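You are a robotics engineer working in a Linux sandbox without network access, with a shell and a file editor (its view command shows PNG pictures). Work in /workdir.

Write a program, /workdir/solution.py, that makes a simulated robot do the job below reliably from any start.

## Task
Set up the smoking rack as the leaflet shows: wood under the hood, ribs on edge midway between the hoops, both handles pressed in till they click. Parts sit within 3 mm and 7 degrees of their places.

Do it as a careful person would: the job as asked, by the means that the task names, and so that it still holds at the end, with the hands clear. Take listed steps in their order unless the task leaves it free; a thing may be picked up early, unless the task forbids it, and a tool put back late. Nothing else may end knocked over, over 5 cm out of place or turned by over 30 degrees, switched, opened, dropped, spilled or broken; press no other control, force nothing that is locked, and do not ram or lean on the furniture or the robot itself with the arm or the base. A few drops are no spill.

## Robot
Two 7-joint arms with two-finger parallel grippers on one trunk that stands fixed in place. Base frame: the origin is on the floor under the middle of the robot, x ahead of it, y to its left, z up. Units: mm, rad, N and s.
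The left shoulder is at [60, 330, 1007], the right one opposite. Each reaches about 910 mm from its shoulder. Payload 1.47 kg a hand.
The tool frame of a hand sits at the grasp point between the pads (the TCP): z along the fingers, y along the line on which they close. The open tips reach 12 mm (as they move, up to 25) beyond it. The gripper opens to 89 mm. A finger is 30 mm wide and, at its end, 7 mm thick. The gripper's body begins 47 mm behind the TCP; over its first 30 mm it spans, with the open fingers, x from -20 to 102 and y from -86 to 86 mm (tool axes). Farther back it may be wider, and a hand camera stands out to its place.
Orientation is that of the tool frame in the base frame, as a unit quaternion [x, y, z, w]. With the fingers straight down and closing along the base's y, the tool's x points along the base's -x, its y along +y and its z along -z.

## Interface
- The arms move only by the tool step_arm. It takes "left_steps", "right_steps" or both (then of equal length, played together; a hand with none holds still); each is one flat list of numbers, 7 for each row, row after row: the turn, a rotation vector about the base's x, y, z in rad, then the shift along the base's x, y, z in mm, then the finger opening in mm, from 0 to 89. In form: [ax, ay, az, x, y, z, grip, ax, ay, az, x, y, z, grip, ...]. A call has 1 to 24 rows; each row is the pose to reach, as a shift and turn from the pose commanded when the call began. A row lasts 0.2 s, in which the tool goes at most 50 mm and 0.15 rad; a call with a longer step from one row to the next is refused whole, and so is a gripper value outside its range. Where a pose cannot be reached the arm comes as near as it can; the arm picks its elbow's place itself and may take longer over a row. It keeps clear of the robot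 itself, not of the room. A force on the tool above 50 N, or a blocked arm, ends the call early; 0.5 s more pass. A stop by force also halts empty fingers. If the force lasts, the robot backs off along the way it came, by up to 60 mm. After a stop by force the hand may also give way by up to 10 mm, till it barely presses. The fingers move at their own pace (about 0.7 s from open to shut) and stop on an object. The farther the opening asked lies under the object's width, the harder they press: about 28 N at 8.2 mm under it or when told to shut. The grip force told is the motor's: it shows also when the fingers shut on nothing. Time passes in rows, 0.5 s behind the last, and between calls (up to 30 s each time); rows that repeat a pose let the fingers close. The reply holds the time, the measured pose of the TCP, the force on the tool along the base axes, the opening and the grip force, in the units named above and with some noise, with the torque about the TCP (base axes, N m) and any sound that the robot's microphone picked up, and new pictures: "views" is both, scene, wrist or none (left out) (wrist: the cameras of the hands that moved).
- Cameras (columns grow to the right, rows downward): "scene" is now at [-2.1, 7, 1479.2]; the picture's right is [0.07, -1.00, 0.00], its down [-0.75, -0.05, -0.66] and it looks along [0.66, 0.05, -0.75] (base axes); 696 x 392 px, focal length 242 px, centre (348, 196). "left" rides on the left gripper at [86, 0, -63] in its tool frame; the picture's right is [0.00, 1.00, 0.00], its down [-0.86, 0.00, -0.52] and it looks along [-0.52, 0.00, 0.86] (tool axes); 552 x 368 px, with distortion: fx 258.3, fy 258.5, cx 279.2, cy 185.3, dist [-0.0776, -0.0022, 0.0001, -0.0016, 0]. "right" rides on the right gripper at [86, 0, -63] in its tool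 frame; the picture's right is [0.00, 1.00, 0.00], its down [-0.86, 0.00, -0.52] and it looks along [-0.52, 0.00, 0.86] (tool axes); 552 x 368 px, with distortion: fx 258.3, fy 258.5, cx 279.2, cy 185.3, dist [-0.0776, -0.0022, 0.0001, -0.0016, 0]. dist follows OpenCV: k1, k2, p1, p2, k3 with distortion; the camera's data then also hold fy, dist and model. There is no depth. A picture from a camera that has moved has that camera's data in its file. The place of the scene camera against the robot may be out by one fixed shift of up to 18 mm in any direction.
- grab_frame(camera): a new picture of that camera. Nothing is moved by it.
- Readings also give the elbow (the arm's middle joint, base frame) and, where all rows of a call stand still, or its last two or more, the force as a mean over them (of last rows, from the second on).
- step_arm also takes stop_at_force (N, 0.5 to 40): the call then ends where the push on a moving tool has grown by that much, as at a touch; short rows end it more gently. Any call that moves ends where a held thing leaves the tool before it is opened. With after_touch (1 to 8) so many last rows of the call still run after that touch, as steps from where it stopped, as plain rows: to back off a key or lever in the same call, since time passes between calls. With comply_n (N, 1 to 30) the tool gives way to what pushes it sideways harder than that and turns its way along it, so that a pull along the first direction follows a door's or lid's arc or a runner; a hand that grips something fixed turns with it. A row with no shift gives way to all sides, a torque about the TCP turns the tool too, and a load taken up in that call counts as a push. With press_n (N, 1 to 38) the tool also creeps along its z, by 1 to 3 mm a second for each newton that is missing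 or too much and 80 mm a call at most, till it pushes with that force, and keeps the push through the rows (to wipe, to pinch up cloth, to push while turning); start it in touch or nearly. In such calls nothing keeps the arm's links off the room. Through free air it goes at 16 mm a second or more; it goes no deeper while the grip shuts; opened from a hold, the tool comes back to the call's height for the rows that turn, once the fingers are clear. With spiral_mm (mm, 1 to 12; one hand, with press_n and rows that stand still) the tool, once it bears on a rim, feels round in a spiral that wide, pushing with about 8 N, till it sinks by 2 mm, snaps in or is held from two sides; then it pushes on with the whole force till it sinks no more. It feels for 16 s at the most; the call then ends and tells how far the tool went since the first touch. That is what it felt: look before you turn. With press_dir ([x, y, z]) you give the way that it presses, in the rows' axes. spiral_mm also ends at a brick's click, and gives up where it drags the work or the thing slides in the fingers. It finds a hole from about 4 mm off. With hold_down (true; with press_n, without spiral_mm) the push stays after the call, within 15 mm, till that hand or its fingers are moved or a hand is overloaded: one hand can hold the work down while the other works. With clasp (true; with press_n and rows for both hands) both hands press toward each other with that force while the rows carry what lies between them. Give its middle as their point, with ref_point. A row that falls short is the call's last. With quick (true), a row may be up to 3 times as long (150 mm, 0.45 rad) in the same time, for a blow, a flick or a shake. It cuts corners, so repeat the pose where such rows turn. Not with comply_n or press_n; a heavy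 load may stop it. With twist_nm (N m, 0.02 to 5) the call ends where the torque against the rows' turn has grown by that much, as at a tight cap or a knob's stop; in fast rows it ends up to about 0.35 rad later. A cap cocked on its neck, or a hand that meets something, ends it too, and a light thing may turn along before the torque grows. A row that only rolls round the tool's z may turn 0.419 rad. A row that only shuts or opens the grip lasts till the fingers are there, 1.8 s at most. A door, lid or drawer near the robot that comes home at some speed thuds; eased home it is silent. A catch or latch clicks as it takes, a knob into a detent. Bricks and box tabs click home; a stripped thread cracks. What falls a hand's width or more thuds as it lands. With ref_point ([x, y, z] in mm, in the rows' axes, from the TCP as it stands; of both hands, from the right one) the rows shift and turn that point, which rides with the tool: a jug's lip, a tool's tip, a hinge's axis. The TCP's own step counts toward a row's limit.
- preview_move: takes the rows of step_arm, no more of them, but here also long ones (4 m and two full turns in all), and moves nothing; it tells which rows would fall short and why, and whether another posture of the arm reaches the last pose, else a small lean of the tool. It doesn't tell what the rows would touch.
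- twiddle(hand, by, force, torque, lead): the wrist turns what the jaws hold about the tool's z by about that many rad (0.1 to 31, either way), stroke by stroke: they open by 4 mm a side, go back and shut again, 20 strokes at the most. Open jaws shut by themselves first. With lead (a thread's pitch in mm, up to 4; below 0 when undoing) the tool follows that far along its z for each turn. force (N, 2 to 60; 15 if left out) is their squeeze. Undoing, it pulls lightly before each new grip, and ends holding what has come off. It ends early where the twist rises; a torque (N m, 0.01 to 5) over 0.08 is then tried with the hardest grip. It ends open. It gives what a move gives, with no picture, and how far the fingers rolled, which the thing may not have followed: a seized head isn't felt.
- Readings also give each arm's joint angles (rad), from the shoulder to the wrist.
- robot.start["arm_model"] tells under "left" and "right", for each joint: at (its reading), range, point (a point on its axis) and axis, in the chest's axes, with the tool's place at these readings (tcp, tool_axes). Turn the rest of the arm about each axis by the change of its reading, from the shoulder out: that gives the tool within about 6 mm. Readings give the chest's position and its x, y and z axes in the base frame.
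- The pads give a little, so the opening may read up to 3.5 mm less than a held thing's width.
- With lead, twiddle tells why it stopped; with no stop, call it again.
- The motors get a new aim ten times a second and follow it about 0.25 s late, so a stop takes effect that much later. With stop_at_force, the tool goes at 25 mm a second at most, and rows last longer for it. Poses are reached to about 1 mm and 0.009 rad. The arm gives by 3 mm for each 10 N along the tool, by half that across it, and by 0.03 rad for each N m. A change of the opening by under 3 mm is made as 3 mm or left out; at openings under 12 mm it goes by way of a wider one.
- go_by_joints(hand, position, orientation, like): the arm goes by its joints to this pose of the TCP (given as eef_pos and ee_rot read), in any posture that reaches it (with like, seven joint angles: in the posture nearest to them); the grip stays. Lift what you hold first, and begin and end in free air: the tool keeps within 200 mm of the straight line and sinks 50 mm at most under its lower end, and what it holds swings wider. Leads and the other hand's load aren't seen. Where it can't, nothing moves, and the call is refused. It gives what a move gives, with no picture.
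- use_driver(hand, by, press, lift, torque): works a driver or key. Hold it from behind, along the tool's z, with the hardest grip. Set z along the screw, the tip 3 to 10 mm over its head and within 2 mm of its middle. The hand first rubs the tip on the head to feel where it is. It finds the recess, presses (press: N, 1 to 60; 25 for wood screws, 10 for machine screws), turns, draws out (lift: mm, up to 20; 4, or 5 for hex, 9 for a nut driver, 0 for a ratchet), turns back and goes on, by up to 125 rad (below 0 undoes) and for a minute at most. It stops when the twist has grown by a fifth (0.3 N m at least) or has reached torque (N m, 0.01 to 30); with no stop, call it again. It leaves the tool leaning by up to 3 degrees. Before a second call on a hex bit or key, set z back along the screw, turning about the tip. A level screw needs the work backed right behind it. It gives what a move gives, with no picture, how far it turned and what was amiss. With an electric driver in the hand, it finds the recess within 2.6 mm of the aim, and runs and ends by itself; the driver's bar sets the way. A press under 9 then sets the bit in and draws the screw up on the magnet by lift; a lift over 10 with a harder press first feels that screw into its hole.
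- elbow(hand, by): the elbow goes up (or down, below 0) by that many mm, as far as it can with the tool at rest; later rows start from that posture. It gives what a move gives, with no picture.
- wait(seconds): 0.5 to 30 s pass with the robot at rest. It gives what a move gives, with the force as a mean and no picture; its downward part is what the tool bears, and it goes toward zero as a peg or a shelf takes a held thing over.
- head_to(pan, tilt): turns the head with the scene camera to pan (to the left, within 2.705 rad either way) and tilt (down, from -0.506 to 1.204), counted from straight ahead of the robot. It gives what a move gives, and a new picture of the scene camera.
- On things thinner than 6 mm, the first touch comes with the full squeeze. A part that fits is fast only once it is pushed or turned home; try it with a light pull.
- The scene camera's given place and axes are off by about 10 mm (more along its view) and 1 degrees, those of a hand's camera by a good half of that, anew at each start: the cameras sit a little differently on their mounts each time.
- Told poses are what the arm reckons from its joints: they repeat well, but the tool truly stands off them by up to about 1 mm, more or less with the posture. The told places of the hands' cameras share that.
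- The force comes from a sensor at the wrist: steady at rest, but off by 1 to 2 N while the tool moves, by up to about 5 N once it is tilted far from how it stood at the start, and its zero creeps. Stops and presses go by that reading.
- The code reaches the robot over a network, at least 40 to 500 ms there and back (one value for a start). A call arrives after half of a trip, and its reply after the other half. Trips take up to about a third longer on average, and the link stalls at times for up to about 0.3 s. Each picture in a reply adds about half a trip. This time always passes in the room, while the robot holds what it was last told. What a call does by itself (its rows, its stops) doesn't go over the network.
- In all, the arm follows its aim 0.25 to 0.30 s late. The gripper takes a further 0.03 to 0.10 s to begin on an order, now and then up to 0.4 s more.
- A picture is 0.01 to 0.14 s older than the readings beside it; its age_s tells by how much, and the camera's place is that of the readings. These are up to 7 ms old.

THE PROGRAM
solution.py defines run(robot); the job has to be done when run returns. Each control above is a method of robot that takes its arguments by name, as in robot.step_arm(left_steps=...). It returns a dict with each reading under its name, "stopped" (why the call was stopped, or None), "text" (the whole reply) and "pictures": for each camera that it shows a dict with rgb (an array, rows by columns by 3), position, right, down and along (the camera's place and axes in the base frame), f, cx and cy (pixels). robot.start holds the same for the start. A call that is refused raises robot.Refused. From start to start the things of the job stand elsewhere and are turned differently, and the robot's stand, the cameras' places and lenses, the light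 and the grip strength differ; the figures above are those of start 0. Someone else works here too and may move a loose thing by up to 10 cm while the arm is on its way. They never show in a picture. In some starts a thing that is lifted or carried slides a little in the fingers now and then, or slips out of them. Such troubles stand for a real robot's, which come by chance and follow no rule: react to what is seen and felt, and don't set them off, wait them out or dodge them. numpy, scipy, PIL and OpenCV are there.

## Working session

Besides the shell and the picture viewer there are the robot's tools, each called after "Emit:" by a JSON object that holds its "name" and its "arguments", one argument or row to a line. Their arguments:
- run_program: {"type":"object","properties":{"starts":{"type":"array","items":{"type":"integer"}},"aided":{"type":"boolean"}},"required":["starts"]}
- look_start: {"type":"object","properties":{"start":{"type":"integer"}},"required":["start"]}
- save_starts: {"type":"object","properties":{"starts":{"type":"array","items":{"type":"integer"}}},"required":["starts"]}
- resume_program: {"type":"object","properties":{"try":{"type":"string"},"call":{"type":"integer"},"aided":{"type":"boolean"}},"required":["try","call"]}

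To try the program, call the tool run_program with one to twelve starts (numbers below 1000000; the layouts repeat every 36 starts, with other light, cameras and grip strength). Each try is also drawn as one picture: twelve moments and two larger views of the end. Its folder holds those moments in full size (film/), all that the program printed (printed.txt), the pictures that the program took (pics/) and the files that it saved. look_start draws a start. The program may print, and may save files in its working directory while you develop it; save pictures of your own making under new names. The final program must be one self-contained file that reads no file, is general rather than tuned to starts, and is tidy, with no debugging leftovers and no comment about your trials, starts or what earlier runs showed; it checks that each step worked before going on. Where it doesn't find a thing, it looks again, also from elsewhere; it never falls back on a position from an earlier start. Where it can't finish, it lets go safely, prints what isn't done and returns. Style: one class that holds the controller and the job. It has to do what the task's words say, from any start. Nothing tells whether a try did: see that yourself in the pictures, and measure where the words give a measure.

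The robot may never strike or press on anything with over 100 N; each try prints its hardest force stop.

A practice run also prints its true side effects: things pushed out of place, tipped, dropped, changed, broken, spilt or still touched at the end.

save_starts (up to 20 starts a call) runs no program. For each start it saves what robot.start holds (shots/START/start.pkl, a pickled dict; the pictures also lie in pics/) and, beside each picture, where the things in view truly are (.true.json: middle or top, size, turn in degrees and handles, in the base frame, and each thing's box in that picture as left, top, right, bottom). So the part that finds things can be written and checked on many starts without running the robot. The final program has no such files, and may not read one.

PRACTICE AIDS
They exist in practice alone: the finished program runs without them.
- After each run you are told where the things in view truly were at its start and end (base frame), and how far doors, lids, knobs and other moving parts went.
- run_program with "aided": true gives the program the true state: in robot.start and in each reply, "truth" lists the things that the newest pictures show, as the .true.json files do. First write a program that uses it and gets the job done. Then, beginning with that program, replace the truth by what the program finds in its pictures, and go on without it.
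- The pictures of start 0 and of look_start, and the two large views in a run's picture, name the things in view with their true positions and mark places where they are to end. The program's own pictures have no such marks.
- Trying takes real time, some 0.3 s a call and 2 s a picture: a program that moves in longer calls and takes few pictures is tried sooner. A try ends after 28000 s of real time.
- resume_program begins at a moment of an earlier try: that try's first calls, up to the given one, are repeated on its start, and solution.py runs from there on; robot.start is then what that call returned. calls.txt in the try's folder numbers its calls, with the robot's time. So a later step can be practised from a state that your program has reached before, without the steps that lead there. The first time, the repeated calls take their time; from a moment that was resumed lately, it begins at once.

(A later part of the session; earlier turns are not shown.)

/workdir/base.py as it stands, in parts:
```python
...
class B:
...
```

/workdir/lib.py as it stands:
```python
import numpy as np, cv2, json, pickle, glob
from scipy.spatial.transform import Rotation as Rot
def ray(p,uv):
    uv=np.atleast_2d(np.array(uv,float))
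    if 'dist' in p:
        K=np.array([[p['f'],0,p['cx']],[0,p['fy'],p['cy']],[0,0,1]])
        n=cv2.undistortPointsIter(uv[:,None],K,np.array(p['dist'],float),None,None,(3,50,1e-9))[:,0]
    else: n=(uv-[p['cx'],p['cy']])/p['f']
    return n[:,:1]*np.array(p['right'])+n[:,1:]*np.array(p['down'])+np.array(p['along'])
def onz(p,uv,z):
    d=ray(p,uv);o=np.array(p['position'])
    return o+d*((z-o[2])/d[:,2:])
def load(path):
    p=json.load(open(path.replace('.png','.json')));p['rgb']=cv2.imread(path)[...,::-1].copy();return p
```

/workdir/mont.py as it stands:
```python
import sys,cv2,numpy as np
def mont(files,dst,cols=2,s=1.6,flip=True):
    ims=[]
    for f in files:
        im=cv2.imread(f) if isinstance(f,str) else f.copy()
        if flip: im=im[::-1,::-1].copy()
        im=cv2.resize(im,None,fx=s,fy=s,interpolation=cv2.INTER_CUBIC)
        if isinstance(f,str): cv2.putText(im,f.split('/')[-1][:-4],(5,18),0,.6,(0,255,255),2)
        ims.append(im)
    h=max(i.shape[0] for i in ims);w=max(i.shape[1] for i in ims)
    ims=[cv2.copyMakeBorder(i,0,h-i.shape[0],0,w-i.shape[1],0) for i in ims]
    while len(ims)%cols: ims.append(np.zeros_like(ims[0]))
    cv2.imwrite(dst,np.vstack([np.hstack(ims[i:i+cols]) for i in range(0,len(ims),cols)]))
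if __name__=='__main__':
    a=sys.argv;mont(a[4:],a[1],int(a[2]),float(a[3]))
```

View /workdir/v/a.png

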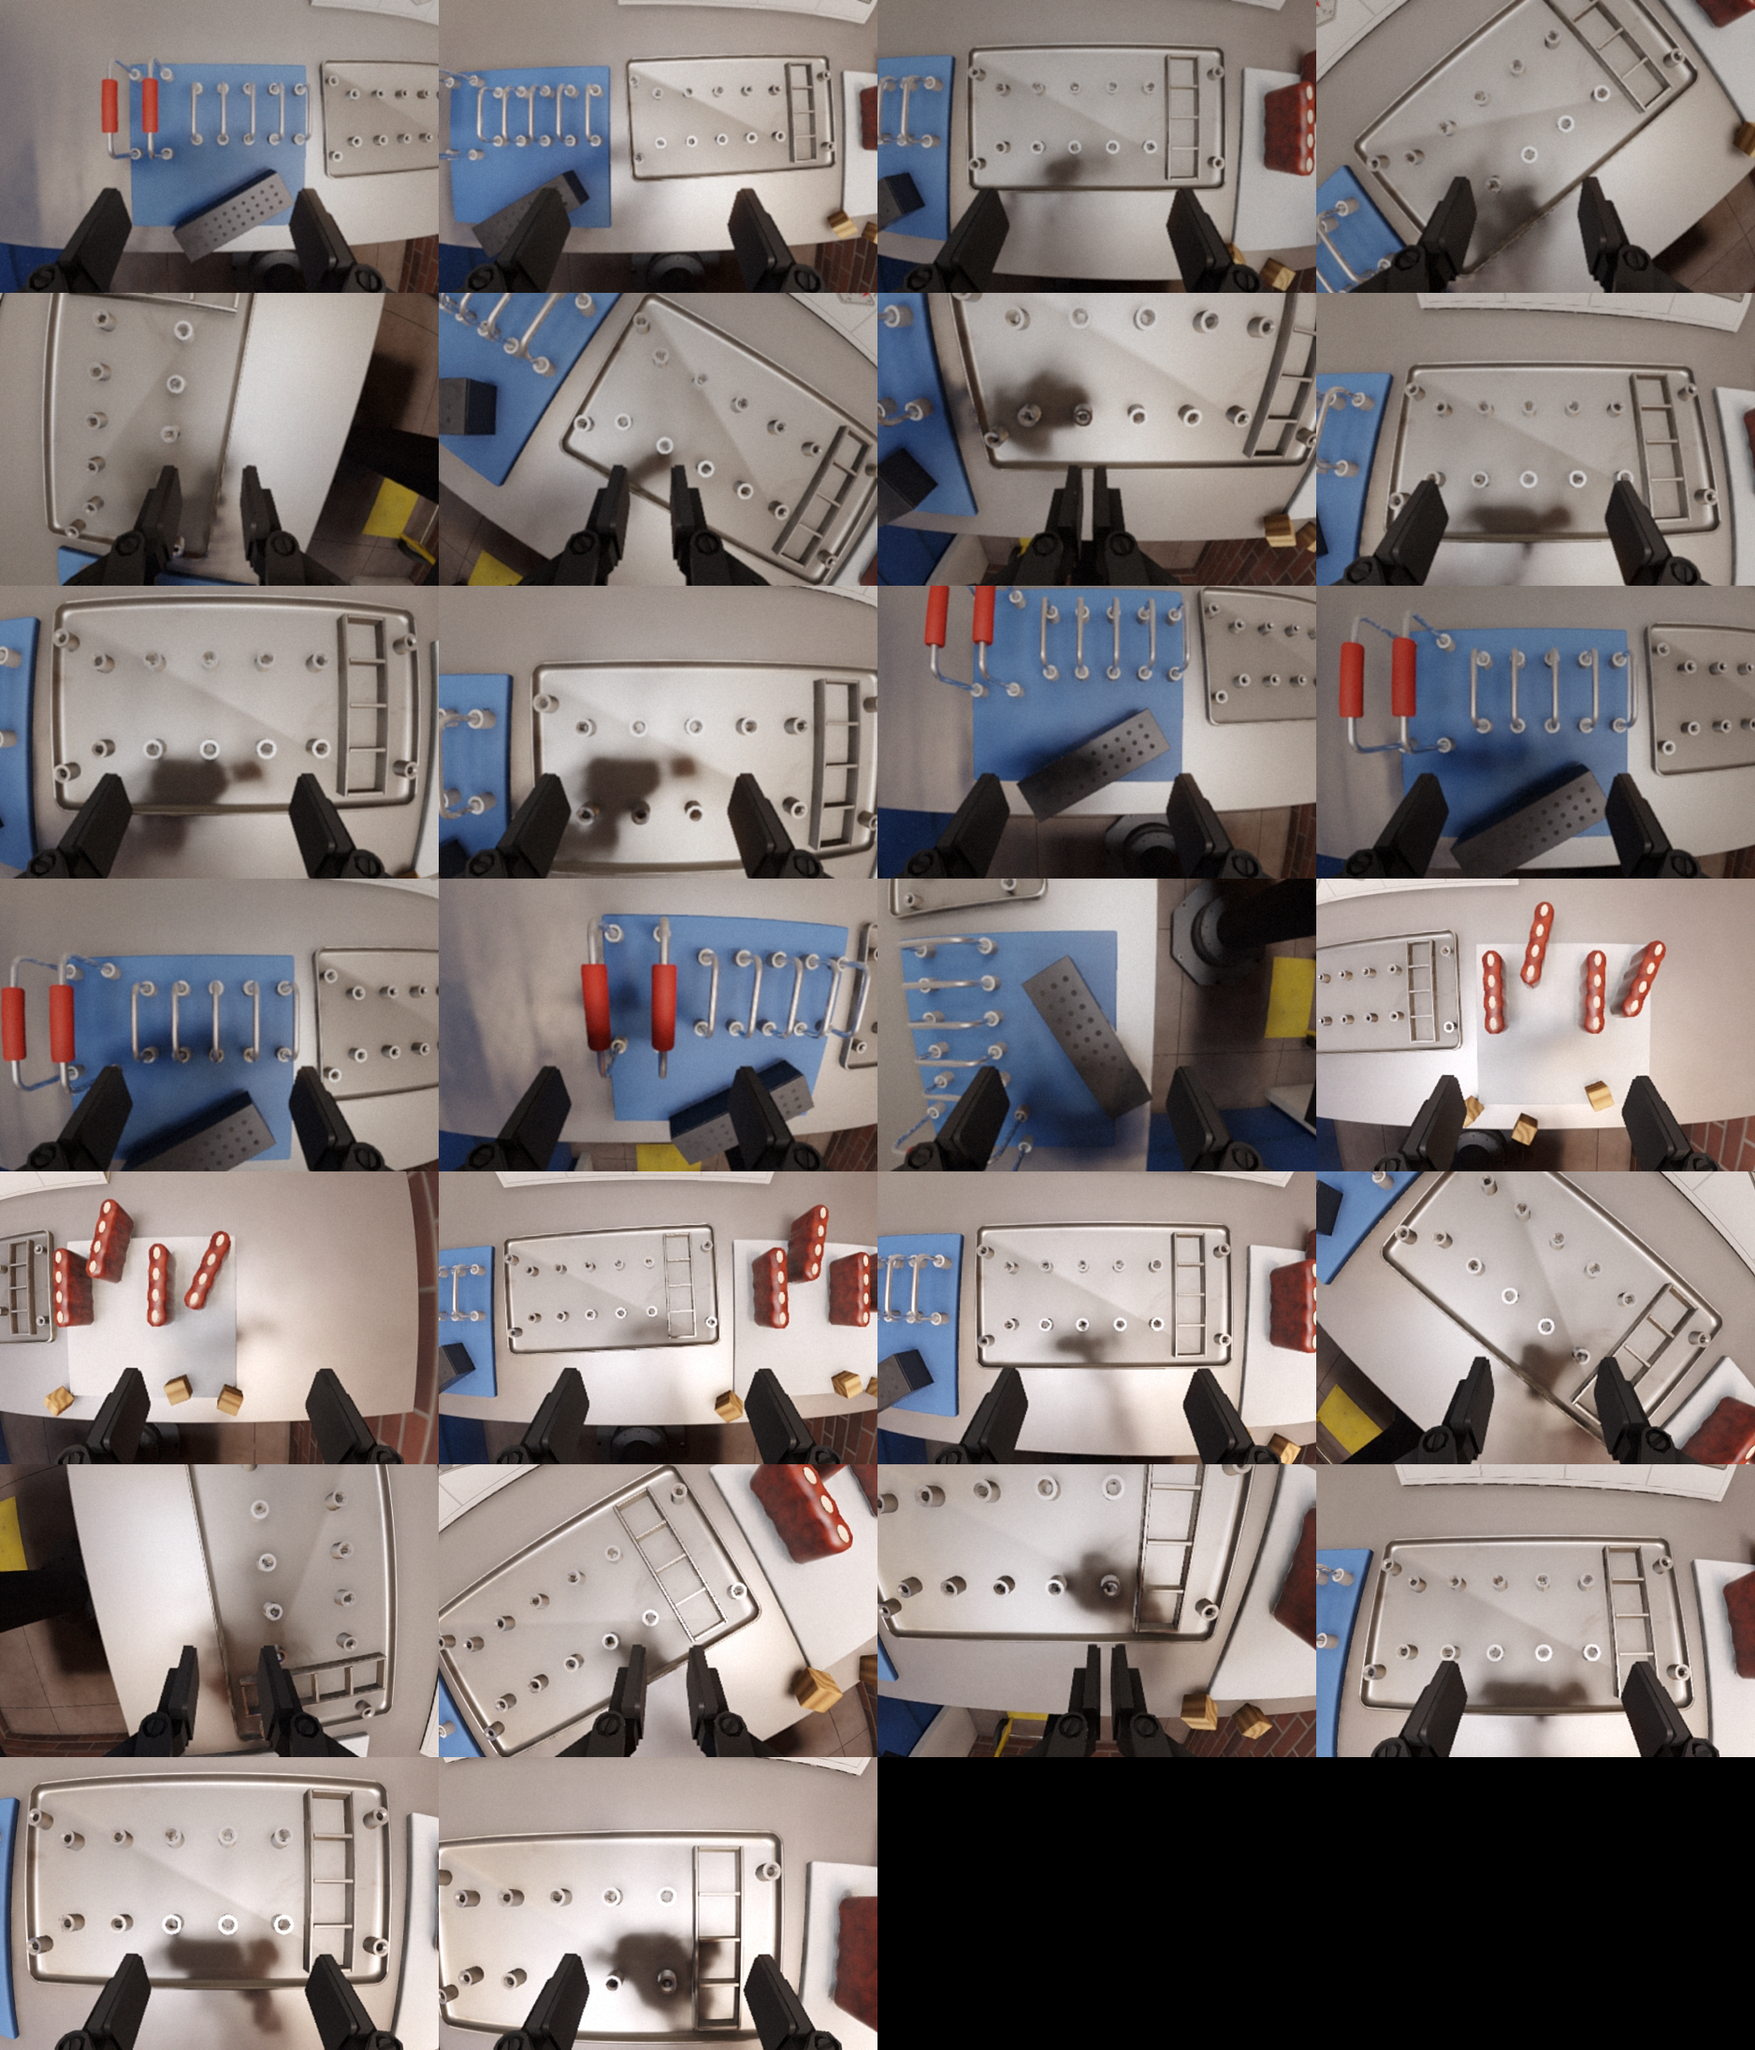

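```bash
cd /workdir; cat >> lib.py <<'E'
def proj(p,X):
    d=np.atleast_2d(X)-np.array(p['position'])
    z=d@np.array(p['along']);x=d@np.array(p['right'])/z;y=d@np.array(p['down'])/z
    if 'dist' in p:
        k1,k2,p1,p2,k3=p['dist'];r=x*x+y*y;g=1+k1*r+k2*r*r
        x,y=x*g+2*p1*x*y+p2*(r+2*x*x),y*g+p1*(r+2*y*y)+2*p2*x*y
    return np.stack([p['f']*x+p['cx'],p.get('fy',p['f'])*y+p['cy']],-1)
def rect(p,c,yaw,z,u0,u1,v0,v1,s):
    U,V=np.meshgrid(np.arange(u0,u1,1/s),np.arange(v1,v0,-1/s));a=np.radians(yaw)
    X=np.stack([c[0]+U*np.cos(a)-V*np.sin(a),c[1]+U*np.sin(a)+V*np.cos(a),U*0+z],-1)
    m=proj(p,X.reshape(-1,3)).reshape(*U.shape,2).astype(np.float32)
    return cv2.remap(p['rgb'],m[...,0],m[...,1],cv2.INTER_CUBIC)[...,::-1].copy()
E
python - <<'E'
from lib import *
L=pickle.load(open('runs/005_start1/log.pkl','rb'))
a=rect(L[8],(706,-5),-90,759,-180,180,-100,100,4.5)
for u in range(-160,161,20): cv2.putText(a,str(u),(int((u+180)*4.5),12),0,.4,(0,0,255));cv2.line(a,(int((u+180)*4.5),0),(int((u+180)*4.5),25),(0,0,255))
for v in range(-80,81,20): cv2.putText(a,str(v),(0,int((100-v)*4.5)),0,.4,(0,0,255));cv2.line(a,(0,int((100-v)*4.5)),(40,int((100-v)*4.5)),(0,0,255))
L0=pickle.load(open('runs/004_start0/log.pkl','rb'))
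b=cv2.resize(L0[10]['rgb'][::-1,::-1,::-1][170:340,130:454],None,fx=5,fy=5,interpolation=cv2.INTER_CUBIC)
cv2.imwrite('v/a.png',np.vstack([a,b]))
E
```

```text
(no output)
```

View /workdir/v/a.png

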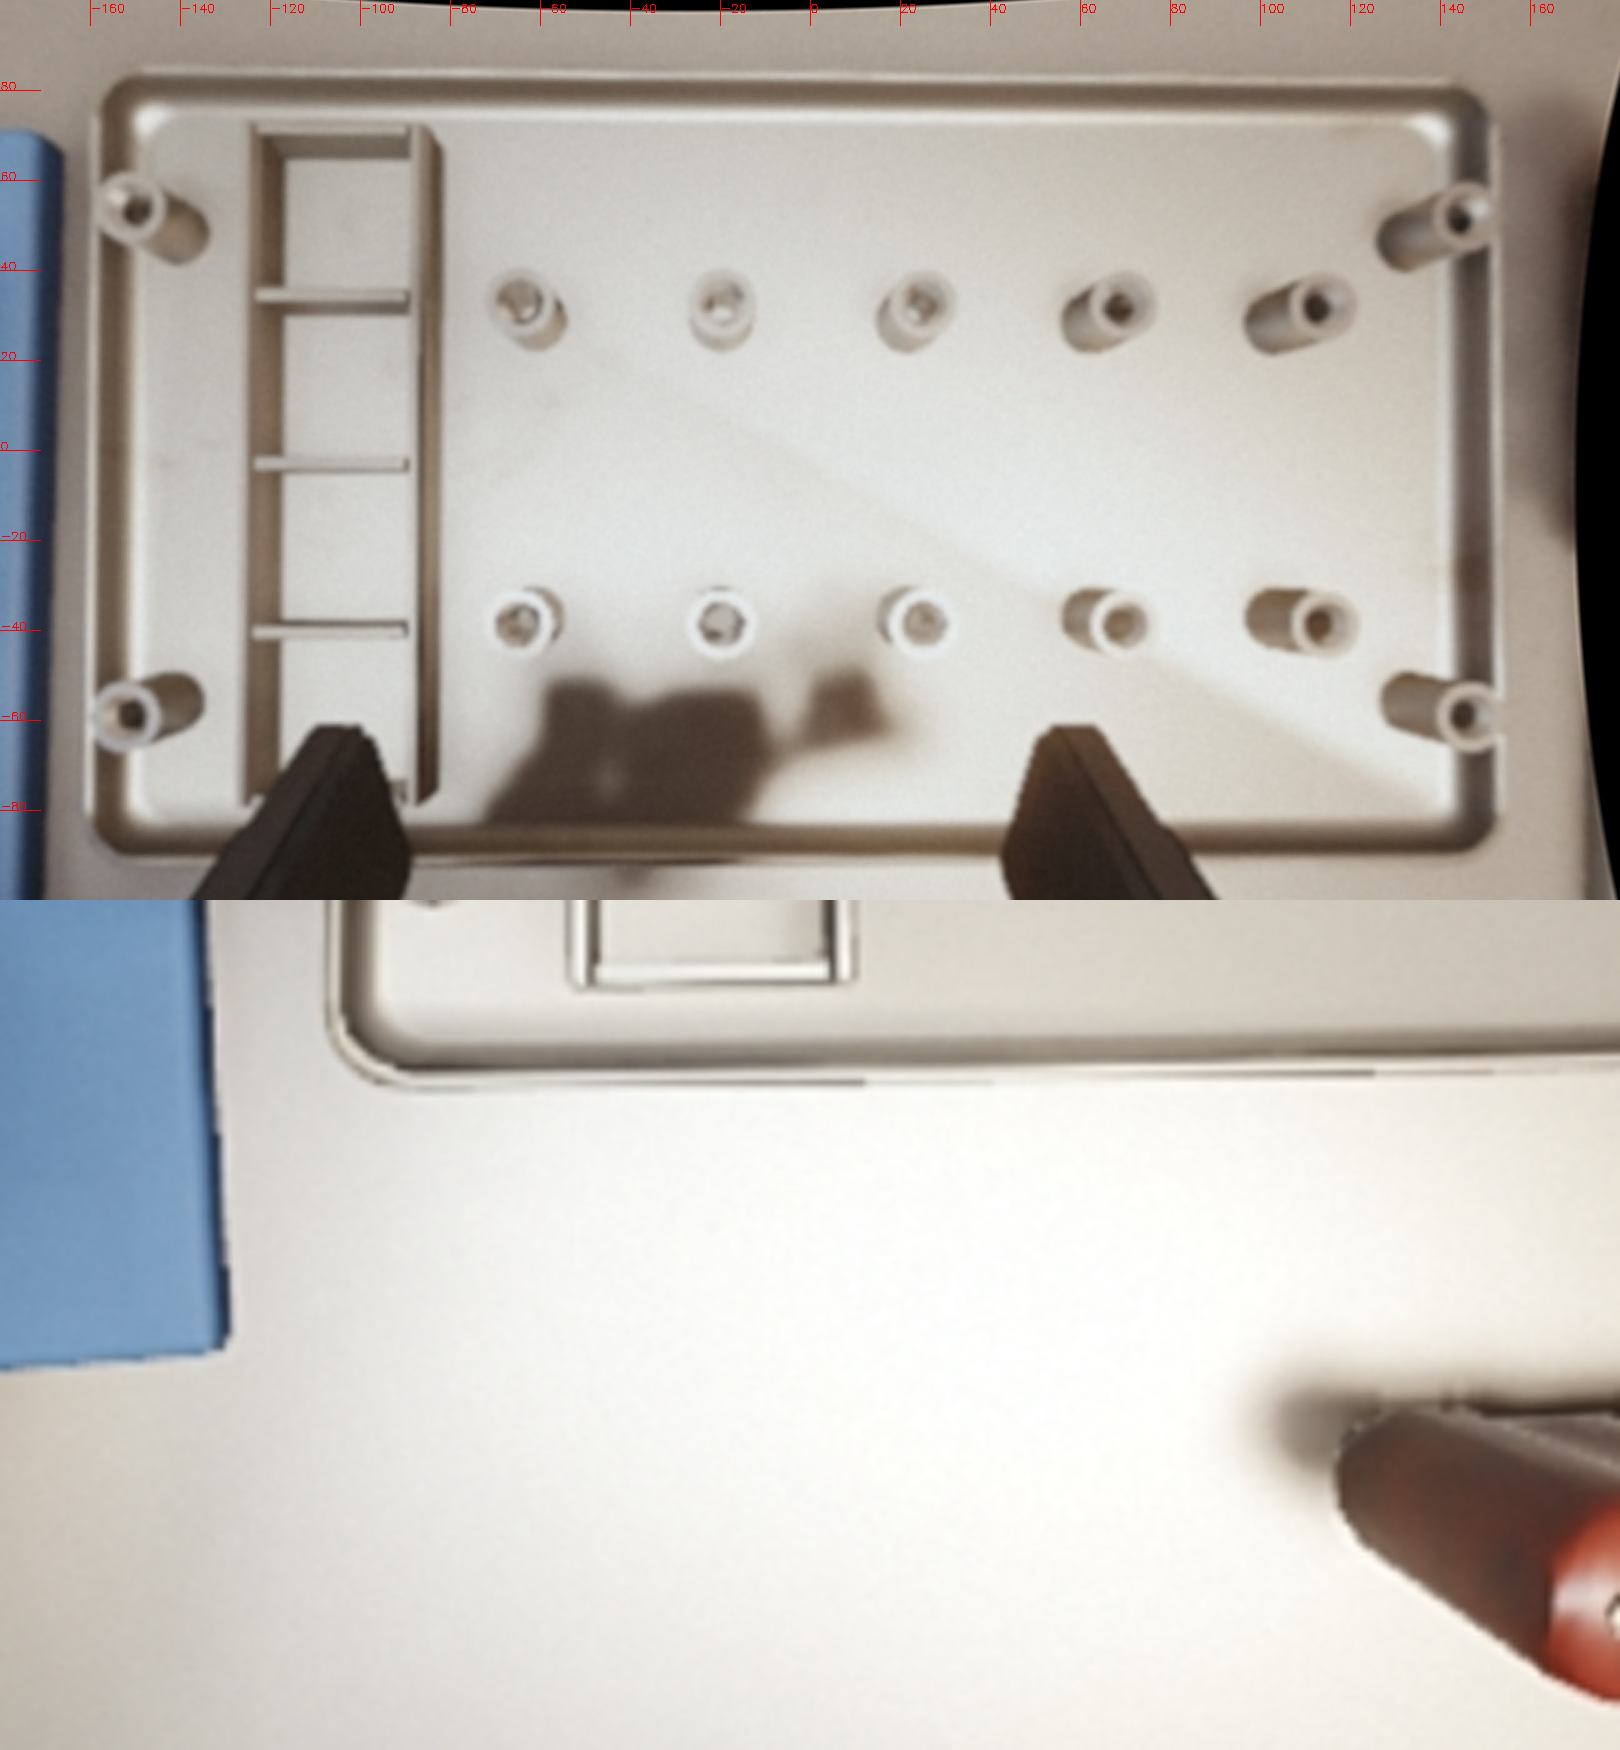

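```bash
cd /workdir; cat > vis.py <<'E'
import numpy as np, cv2, pickle
from types import SimpleNamespace as NS
from scipy.spatial.transform import Rotation as Rot
def pose(xyz=(0,0,0),yaw=0.,rot=None):
    T=np.eye(4);T[:3,3]=xyz
    T[:3,:3]=Rot.from_euler('z',yaw,degrees=True).as_matrix() if rot is None else rot
    return T
def nudge(x):
    T=np.eye(4);T[:3,3]=x[:3];T[:3,:3]=cv2.Rodrigues(np.radians(np.asarray(x[3:6],float)))[0];return T
def inv(T):
    I=np.eye(4);I[:3,:3]=T[:3,:3].T;I[:3,3]=-T[:3,3]@T[:3,:3];return I
def app(T,P): return P@T[:3,:3].T+T[:3,3]
def vec(T): return np.r_[T[:3,3],np.degrees(Rot.from_matrix(T[:3,:3]).as_rotvec())]
def mkview(p):
    tool=pose(p['tcp'],rot=Rot.from_quat(p['quat']).as_matrix())
    cam=pose(p['position'],rot=Rot.from_matrix(np.c_[p['right'],p['down'],p['along']]).as_matrix())
    lab=cv2.cvtColor(p['rgb'].astype(np.float32)/255,cv2.COLOR_RGB2Lab)
    return NS(hand=p['hand'],tag=p['tag'],tool=tool,told=inv(tool)@cam,rgb=p['rgb'],lab=cv2.GaussianBlur(lab,(0,0),.7),f=np.array([p['f'],p['fy']]),c=np.array([p['cx'],p['cy']]),dist=np.array(p['dist']),opening=p['open'],
      dark=cv2.dilate((cv2.GaussianBlur(lab[...,0],(0,0),1.5)<22).astype(np.uint8),np.ones((9,9)))>0)
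def pix(v,C):
    z=np.maximum(C[:,2],1e-3);x=C[:,0]/z;y=C[:,1]/z;r=np.minimum(x*x+y*y,3.3);k1,k2,p1,p2,k3=v.dist
    g=1+r*(k1+r*(k2+r*k3))
    return np.stack([x*g+2*p1*x*y+p2*(r+2*x*x),y*g+p1*(r+2*y*y)+2*p2*x*y],1)*v.f+v.c
def search(v,uv,n,reach):
    s=np.arange(-reach-1,reach+1.01,.5)
    m=(uv[:,None]+n[:,None]*s[:,None]).astype(np.float32)
    t=np.stack([-n[:,1],n[:,0]],1)[:,None].astype(np.float32)
    prof=sum(cv2.remap(v.lab,m+k*t,None,cv2.INTER_CUBIC,borderMode=cv2.BORDER_REPLICATE) for k in(-1,0,1))/3
    g=np.linalg.norm(prof[:,2:]-prof[:,:-2],axis=2);s=s[1:-1]
    pk=(g[:,1:-1]>=g[:,2:])&(g[:,1:-1]>g[:,:-2])
    sc=pk*np.minimum(g[:,1:-1],6+.2*g[:,1:-1])*np.exp(-.5*(s[1:-1]/(.6*reach))**2)
    i=sc.argmax(1)+1;r=np.arange(len(i));a,b,c=g[r,i-1],g[r,i],g[r,i+1]
    off=s[i]+np.clip(.25*(a-c)/np.minimum(a-2*b+c,-1e-6),-.25,.25)
    return off,np.where(sc.max(1)>0,b,0)
def match(v,M,P,Tn,reach,dark=True):
    uv=pix(v,app(M,P));d=pix(v,app(M,P+.2*Tn))-uv;d/=np.linalg.norm(d,axis=1,keepdims=True)+1e-9
    n=np.stack([-d[:,1],d[:,0]],1);h,w=v.dark.shape
    ok=(uv>3).all(1)&(uv<[w-4,h-4]).all(1)
    if dark: ok[ok]=~v.dark[uv[ok,1].round().astype(int),uv[ok,0].round().astype(int)]
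    idx=np.flatnonzero(ok)
    if not len(idx): return idx,uv[:0],n[:0],np.zeros(0)
    off,g=search(v,uv[ok],n[ok],reach)
    return idx,uv[ok]+n[ok]*off[:,None],n[ok],np.clip((g-1)/4,0,1)
def gn(res,x,prior,w,scale,its=3,x0=None):
    x0=np.zeros_like(x) if x0 is None else x0
    for _ in range(its):
        r=res(x);J=np.stack([(res(x+e*1e-3)-r)/1e-3 for e in np.eye(len(x))],1)
        W=w/(1+(r/scale)**2)**2
        H=J.T@(J*W[:,None])+np.diag(1/prior**2)
        x=x-np.linalg.solve(H,J.T@(W*r)+(x-x0)/prior**2)
    return x,H
def draw(v,uvs,s=2,box=None):
    im=cv2.resize(v.rgb[...,::-1],None,fx=s,fy=s,interpolation=cv2.INTER_CUBIC)
    for uv,col in uvs:
        for q in (uv+.5)*s-.5:
            if abs(q).max()<1e4: cv2.circle(im,(int(q[0]*16),int(q[1]*16)),12,col,-1,cv2.LINE_AA,4)
    return im if box is None else im[int(box[1]*s):int(box[3]*s),int(box[0]*s):int(box[2]*s)]
def line(a,b,step=3):
    a,b=np.array(a,float),np.array(b,float);L=np.linalg.norm(b-a);n=max(1,int(L/step));t=(np.arange(n)+.5)/n
    return np.c_[a+(b-a)*t[:,None],np.tile((b-a)/L,(n,1))]
def ring(c,r,n=20,a0=0,span=2*np.pi):
    a=a0+(np.arange(n)+.5)/n*span
    return np.stack([c[0]+r*np.cos(a),c[1]+r*np.sin(a),c[2]+0*a,-np.sin(a),np.cos(a),0*a],1)
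E
cat > geo.py <<'E'
from vis import *
from mont import mont
G0=dict(pitch=44.5,u0=-62,uh=148,vh=55.5,ro=7.4,ri=5,zf=1.5,lu=-104,lw=18.5,lt=1.0,cp=37,lz=12,rz=12)
names=list(G0)
def model(g,eye):
    g=NS(**dict(zip(names,g)));E=[];K=[]
    S=[(g.u0+g.pitch*i,s*35.5) for i in range(5) for s in(-1,1)]+[(a*g.uh,s*g.vh) for a in(-1,1) for s in(-1,1)]
    S0=[(-62+44.5*i,s*35.5) for i in range(5) for s in(-1,1)]+[(a*148,s*55.5) for a in(-1,1) for s in(-1,1)]
    def add(e,k): E.append(e);K.extend([k]*len(e))
    for (u,v),(a,b) in zip(S,S0):
        add(ring((u,v,19),g.ro,24),0);add(ring((u,v,19),g.ri,12),1)
        d=eye[:2]-[a,b];an=np.arctan2(d[1],d[0])
        if np.linalg.norm(d)/eye[2]>.25:
            add(ring((u,v,g.zf),g.ro,8,an-1.2,2.4),2)
            for s in(-1,1):
                p=np.array([u,v])+g.ro*np.array([np.cos(an+s*1.5),np.sin(an+s*1.5)])
                add(np.array([[*p,z,0,0,1] for z in(5,9,13)]),3)
    for s in(-1,1):
        for t in(-1,1):
            add(np.array([[g.lu+s*g.lw+t*g.lt,v,g.lz,0,1,0] for v in np.arange(-70,71,4)]),4)
    for i in range(-2,3):
        for t in(-1,1):
            add(np.array([[g.lu+u,i*g.cp+t*g.lt,g.rz,1,0,0] for u in np.arange(-12,13,3)]),5)
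    return np.vstack(E),np.array(K)
def fitview(v,T,g,prior=np.array([10,10,10,2,2,2.])):
    cam=v.tool@v.told;M0=inv(cam)@T
    E,K=model(g,inv(M0)[:3,3]);P,Tn=E[:,:3],E[:,3:]
    gx=cv2.Scharr(v.lab[...,0],-1,1,0)/32;gy=cv2.Scharr(v.lab[...,0],-1,0,1)/32
    mag=np.minimum(np.hypot(gx,gy),6)*~v.dark;mag=cv2.GaussianBlur(mag,(0,0),1)-cv2.GaussianBlur(mag,(0,0),6)
    best=(-1e9,)
    for dz in range(-16,17,4):
      for yaw in(-1.5,0,1.5):
        sh=np.array([[dx,dy,dz] for dx in np.arange(-16,17,1.5) for dy in np.arange(-16,17,1.5)])
        Q=app(nudge([0,0,0,0,0,yaw]),P[::3])
        uv=pix(v,app(M0,(Q[None]+sh[:,None]).reshape(-1,3))).reshape(len(sh),-1,2).astype(np.float32)
        sc=cv2.remap(mag,uv,None,cv2.INTER_LINEAR).sum(1)
        if sc.max()>best[0]: best=(sc.max(),np.r_[sh[sc.argmax()],0,0,yaw])
    x=best[1]
    for reach in(4,3,3,2,2,1.5,1.5):
        idx,tg,n,w=match(v,M0@nudge(x),P,Tn,reach)
        x,H=gn(lambda x:((pix(v,app(M0@nudge(x),P[idx]))-tg)*n).sum(1),x,prior,w,reach/2)
    return M0@nudge(x)
if __name__=='__main__':
    V=[]
    for s,c,yaw in((1,(706,-5),-90),(6,(701,-20),93),(12,(690,-139),-97)):
        for p in pickle.load(open(f'runs/005_start{s}/log.pkl','rb')):
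            if p['tag']=='pan': v=mkview(p);v.T=pose((*c,740),yaw);v.s=s;V.append(v)
    g=np.array(list(G0.values()),float)
    for v in V: v.M=fitview(v,v.T,g)
    for it in range(8):
        Hs=np.diag(np.ones(len(g))*.1);bs=np.zeros(len(g));st=[];rs=[]
        for v in V:
            eye=inv(v.M)[:3,3];E,K=model(g,eye)
            idx,tg,n,w=match(v,v.M,E[:,:3],E[:,3:],2 if it<4 else 1.5)
            f=lambda x,g:((pix(v,app(v.M@nudge(x),model(g,eye)[0][idx,:3]))-tg)*n).sum(1)
            r=f(np.zeros(6),g);W=w/(1+(r/1)**2)**2
            A=np.stack([(f(e*1e-3,g)-r)/1e-3 for e in np.eye(6)],1);B=np.stack([(f(np.zeros(6),g+e*1e-3)-r)/1e-3 for e in np.eye(len(g))],1)
            Ai=np.linalg.inv(A.T@(A*W[:,None])+np.eye(6)*.01);AB=A.T@(B*W[:,None]);Ar=A.T@(W*r)
            Hs+=B.T@(B*W[:,None])-AB.T@Ai@AB;bs+=B.T@(W*r)-AB.T@Ai@Ar;st.append((Ai,AB,Ar));rs.append(np.c_[K[idx],w,r])
        dg=-np.linalg.solve(Hs,bs);g=g+dg
        for v,(Ai,AB,Ar) in zip(V,st): v.M=v.M@nudge(-Ai@(Ar+AB@dg))
        rs=np.vstack(rs)
    print(dict(zip(names,g.round(2).tolist())))
    for k in range(6):
        q=rs[rs[:,0]==k];print(k,len(q),(q[:,1]>.5).mean().round(2),np.median(abs(q[q[:,1]>.5,2])).round(2))
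    pickle.dump((g,V),open('geo.pkl','wb'))
    mont([draw(v,[(pix(v,app(v.M,model(g,inv(v.M)[:3,3])[0][:,:3])),(0,0,255))],3,(60,0,500,300)) for v in (V[6],V[14+16])],'v/a.png',1,1,False)
E
time python geo.py
```

```text
{'pitch': 44.63, 'u0': -62.48, 'uh': 148.73, 'vh': 55.97, 'ro': 7.58, 'ri': 4.9, 'zf': 4.59, 'lu': -105.05, 'lw': 18.99, 'lt': 0.06, 'cp': 37.27, 'lz': 13.2, 'rz': 13.93}
0 12921 0.67 0.45
1 6384 0.53 0.66
2 3776 0.24 0.5
3 2762 0.52 0.65
4 5884 0.96 0.28
5 3524 0.82 0.55
real	0m24.127s
user	0m32.919s
sys	0m4.262s
```

View /workdir/v/a.png

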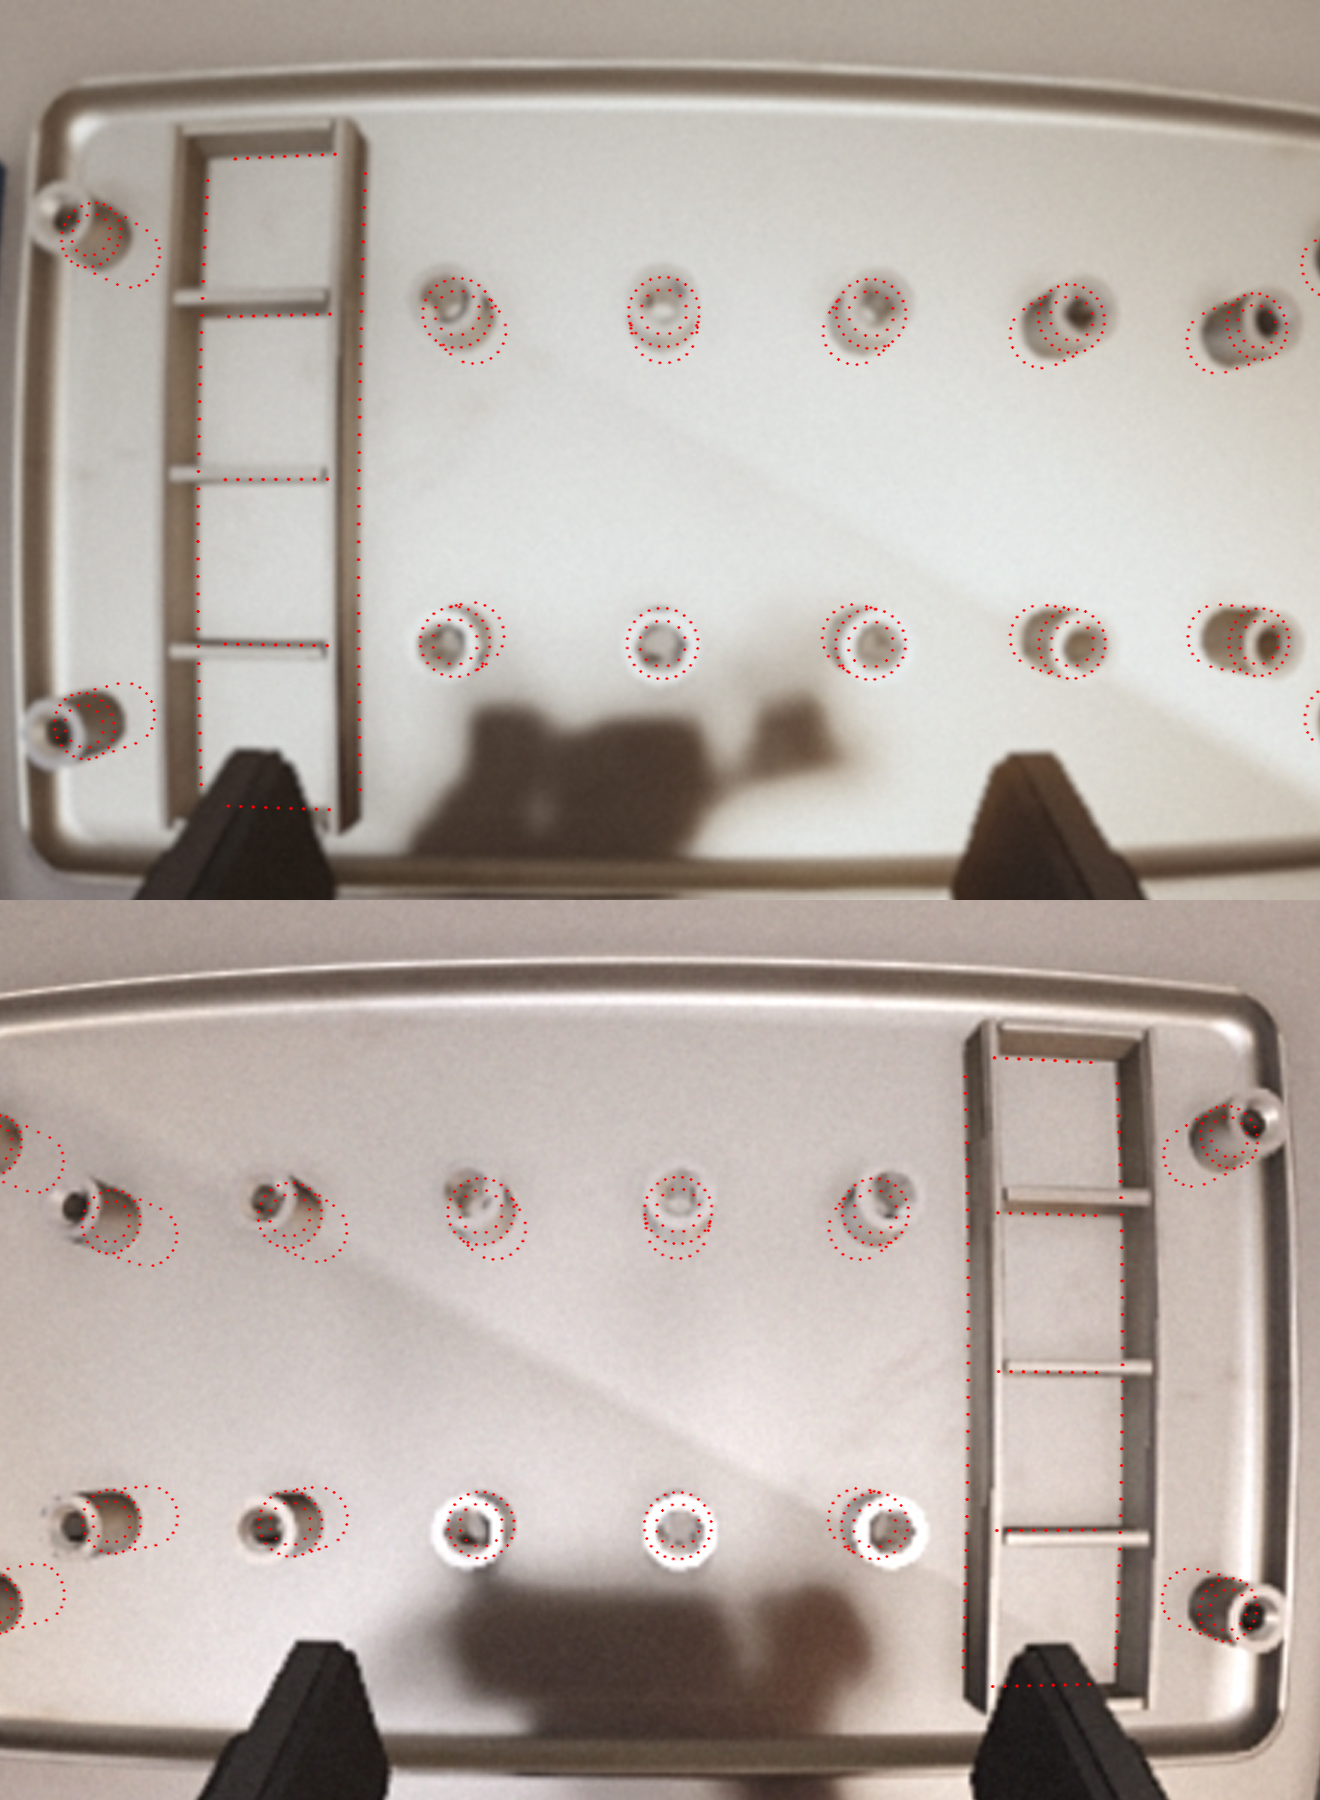

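```bash
cd /workdir; python - <<'E'
s=open('geo.py').read()
s=s.replace("G0=dict(pitch=44.5,u0=-62,uh=148,vh=55.5,ro=7.4,ri=5,zf=1.5,lu=-104,lw=18.5,lt=1.0,cp=37,lz=12,rz=12)",
"G0=dict(pitch=44.5,u0=-62,uh=148,vh=55.5,ro=7.4,ri=4.5,zf=3,lu=-106,lw=19,lt=1.0,cp=38,lz=14,rz=14,rt=1,ru=160,rv=90,rimz=10,fu=154,fv=84)")
a=s.index("    for s in(-1,1):\n        for t in(-1,1):");b=s.index("    return np.vstack(E)")
s=s[:a]+'''    for s in(-1,1):
        for t in(-1,1):
            u=g.lu+s*g.lw+t*g.lt;side=(eye[0]+106-s*19)*t/eye[2]
            add(np.array([[u,v,g.lz,0,1,0] for v in np.arange(-70,71,4)]),4)
            if side>.15: add(np.array([[u,38*i+v,g.zf,0,1,0] for i in(-1.5,-.5,.5,1.5) for v in(-9,-3,3,9)]),6)
    for i in range(-2,3):
        for t in(-1,1):
            v=i*g.cp+t*g.rt;side=(eye[1]-38*i)*t/eye[2]
            add(np.array([[g.lu+u,v,g.rz,1,0,0] for u in np.arange(-12,13,3)]),5)
            if side>.15: add(np.array([[g.lu+u,v,g.zf,1,0,0] for u in np.arange(-9,10,3)]),7)
    for s in(-1,1):
        add(np.array([[u,s*g.rv,g.rimz,1,0,0] for u in np.arange(-140,141,8)]),8)
        add(np.array([[s*g.ru,v,g.rimz,0,1,0] for v in np.arange(-36,37,6)]),9)
'''+s[b:]
s=s.replace("sc=cv2.remap(mag,uv,None,cv2.INTER_LINEAR).sum(1)","""d=pix(v,app(M0,Q+.2*Tn[::3]))-pix(v,app(M0,Q));an=np.arctan2(d[:,1],d[:,0])+np.pi/2
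        m=cv2.remap(ori2,uv,None,cv2.INTER_LINEAR);sc=((m[...,0]*np.cos(2*an)+m[...,1]*np.sin(2*an))*np.where(K[::3]<4,1,.4)).sum(1)""")
s=s.replace("    best=(-1e9,)","    a2=2*np.arctan2(gy,gx);mm=np.minimum(np.hypot(gx,gy),4)*~v.dark;ori2=cv2.GaussianBlur(np.dstack([mm*np.cos(a2),mm*np.sin(a2)]),(0,0),.8)\n    best=(-1e9,)")
s=s.replace("range(-16,17,4)","range(-16,17,3)").replace("for reach in(4,3,3,2,2,1.5,1.5)","for reach in(3,3,2,2,1.5,1.5)").replace("for k in range(6)","for k in range(10)")
open('geo.py','w').write(s)
E
time python geo.py
```

```text
{'pitch': 44.6, 'u0': -62.84, 'uh': 148.08, 'vh': 55.81, 'ro': 7.56, 'ri': 4.81, 'zf': 5.36, 'lu': -106.12, 'lw': 19.11, 'lt': 0.99, 'cp': 37.58, 'lz': 13.85, 'rz': 16.32, 'rt': 1.43, 'ru': 159.56, 'rv': 88.68, 'rimz': 13.06, 'fu': 154.0, 'fv': 84.0}
0 12792 0.59 0.26
1 6187 0.82 0.32
2 3731 0.93 0.21
3 2740 0.82 0.32
4 5863 0.83 0.63
5 3421 0.78 0.31
6 1166 0.64 1.16
7 881 0.97 0.18
8 2511 0.96 0.13
9 816 0.99 0.19
real	0m34.179s
user	0m48.091s
sys	0m7.101s
```

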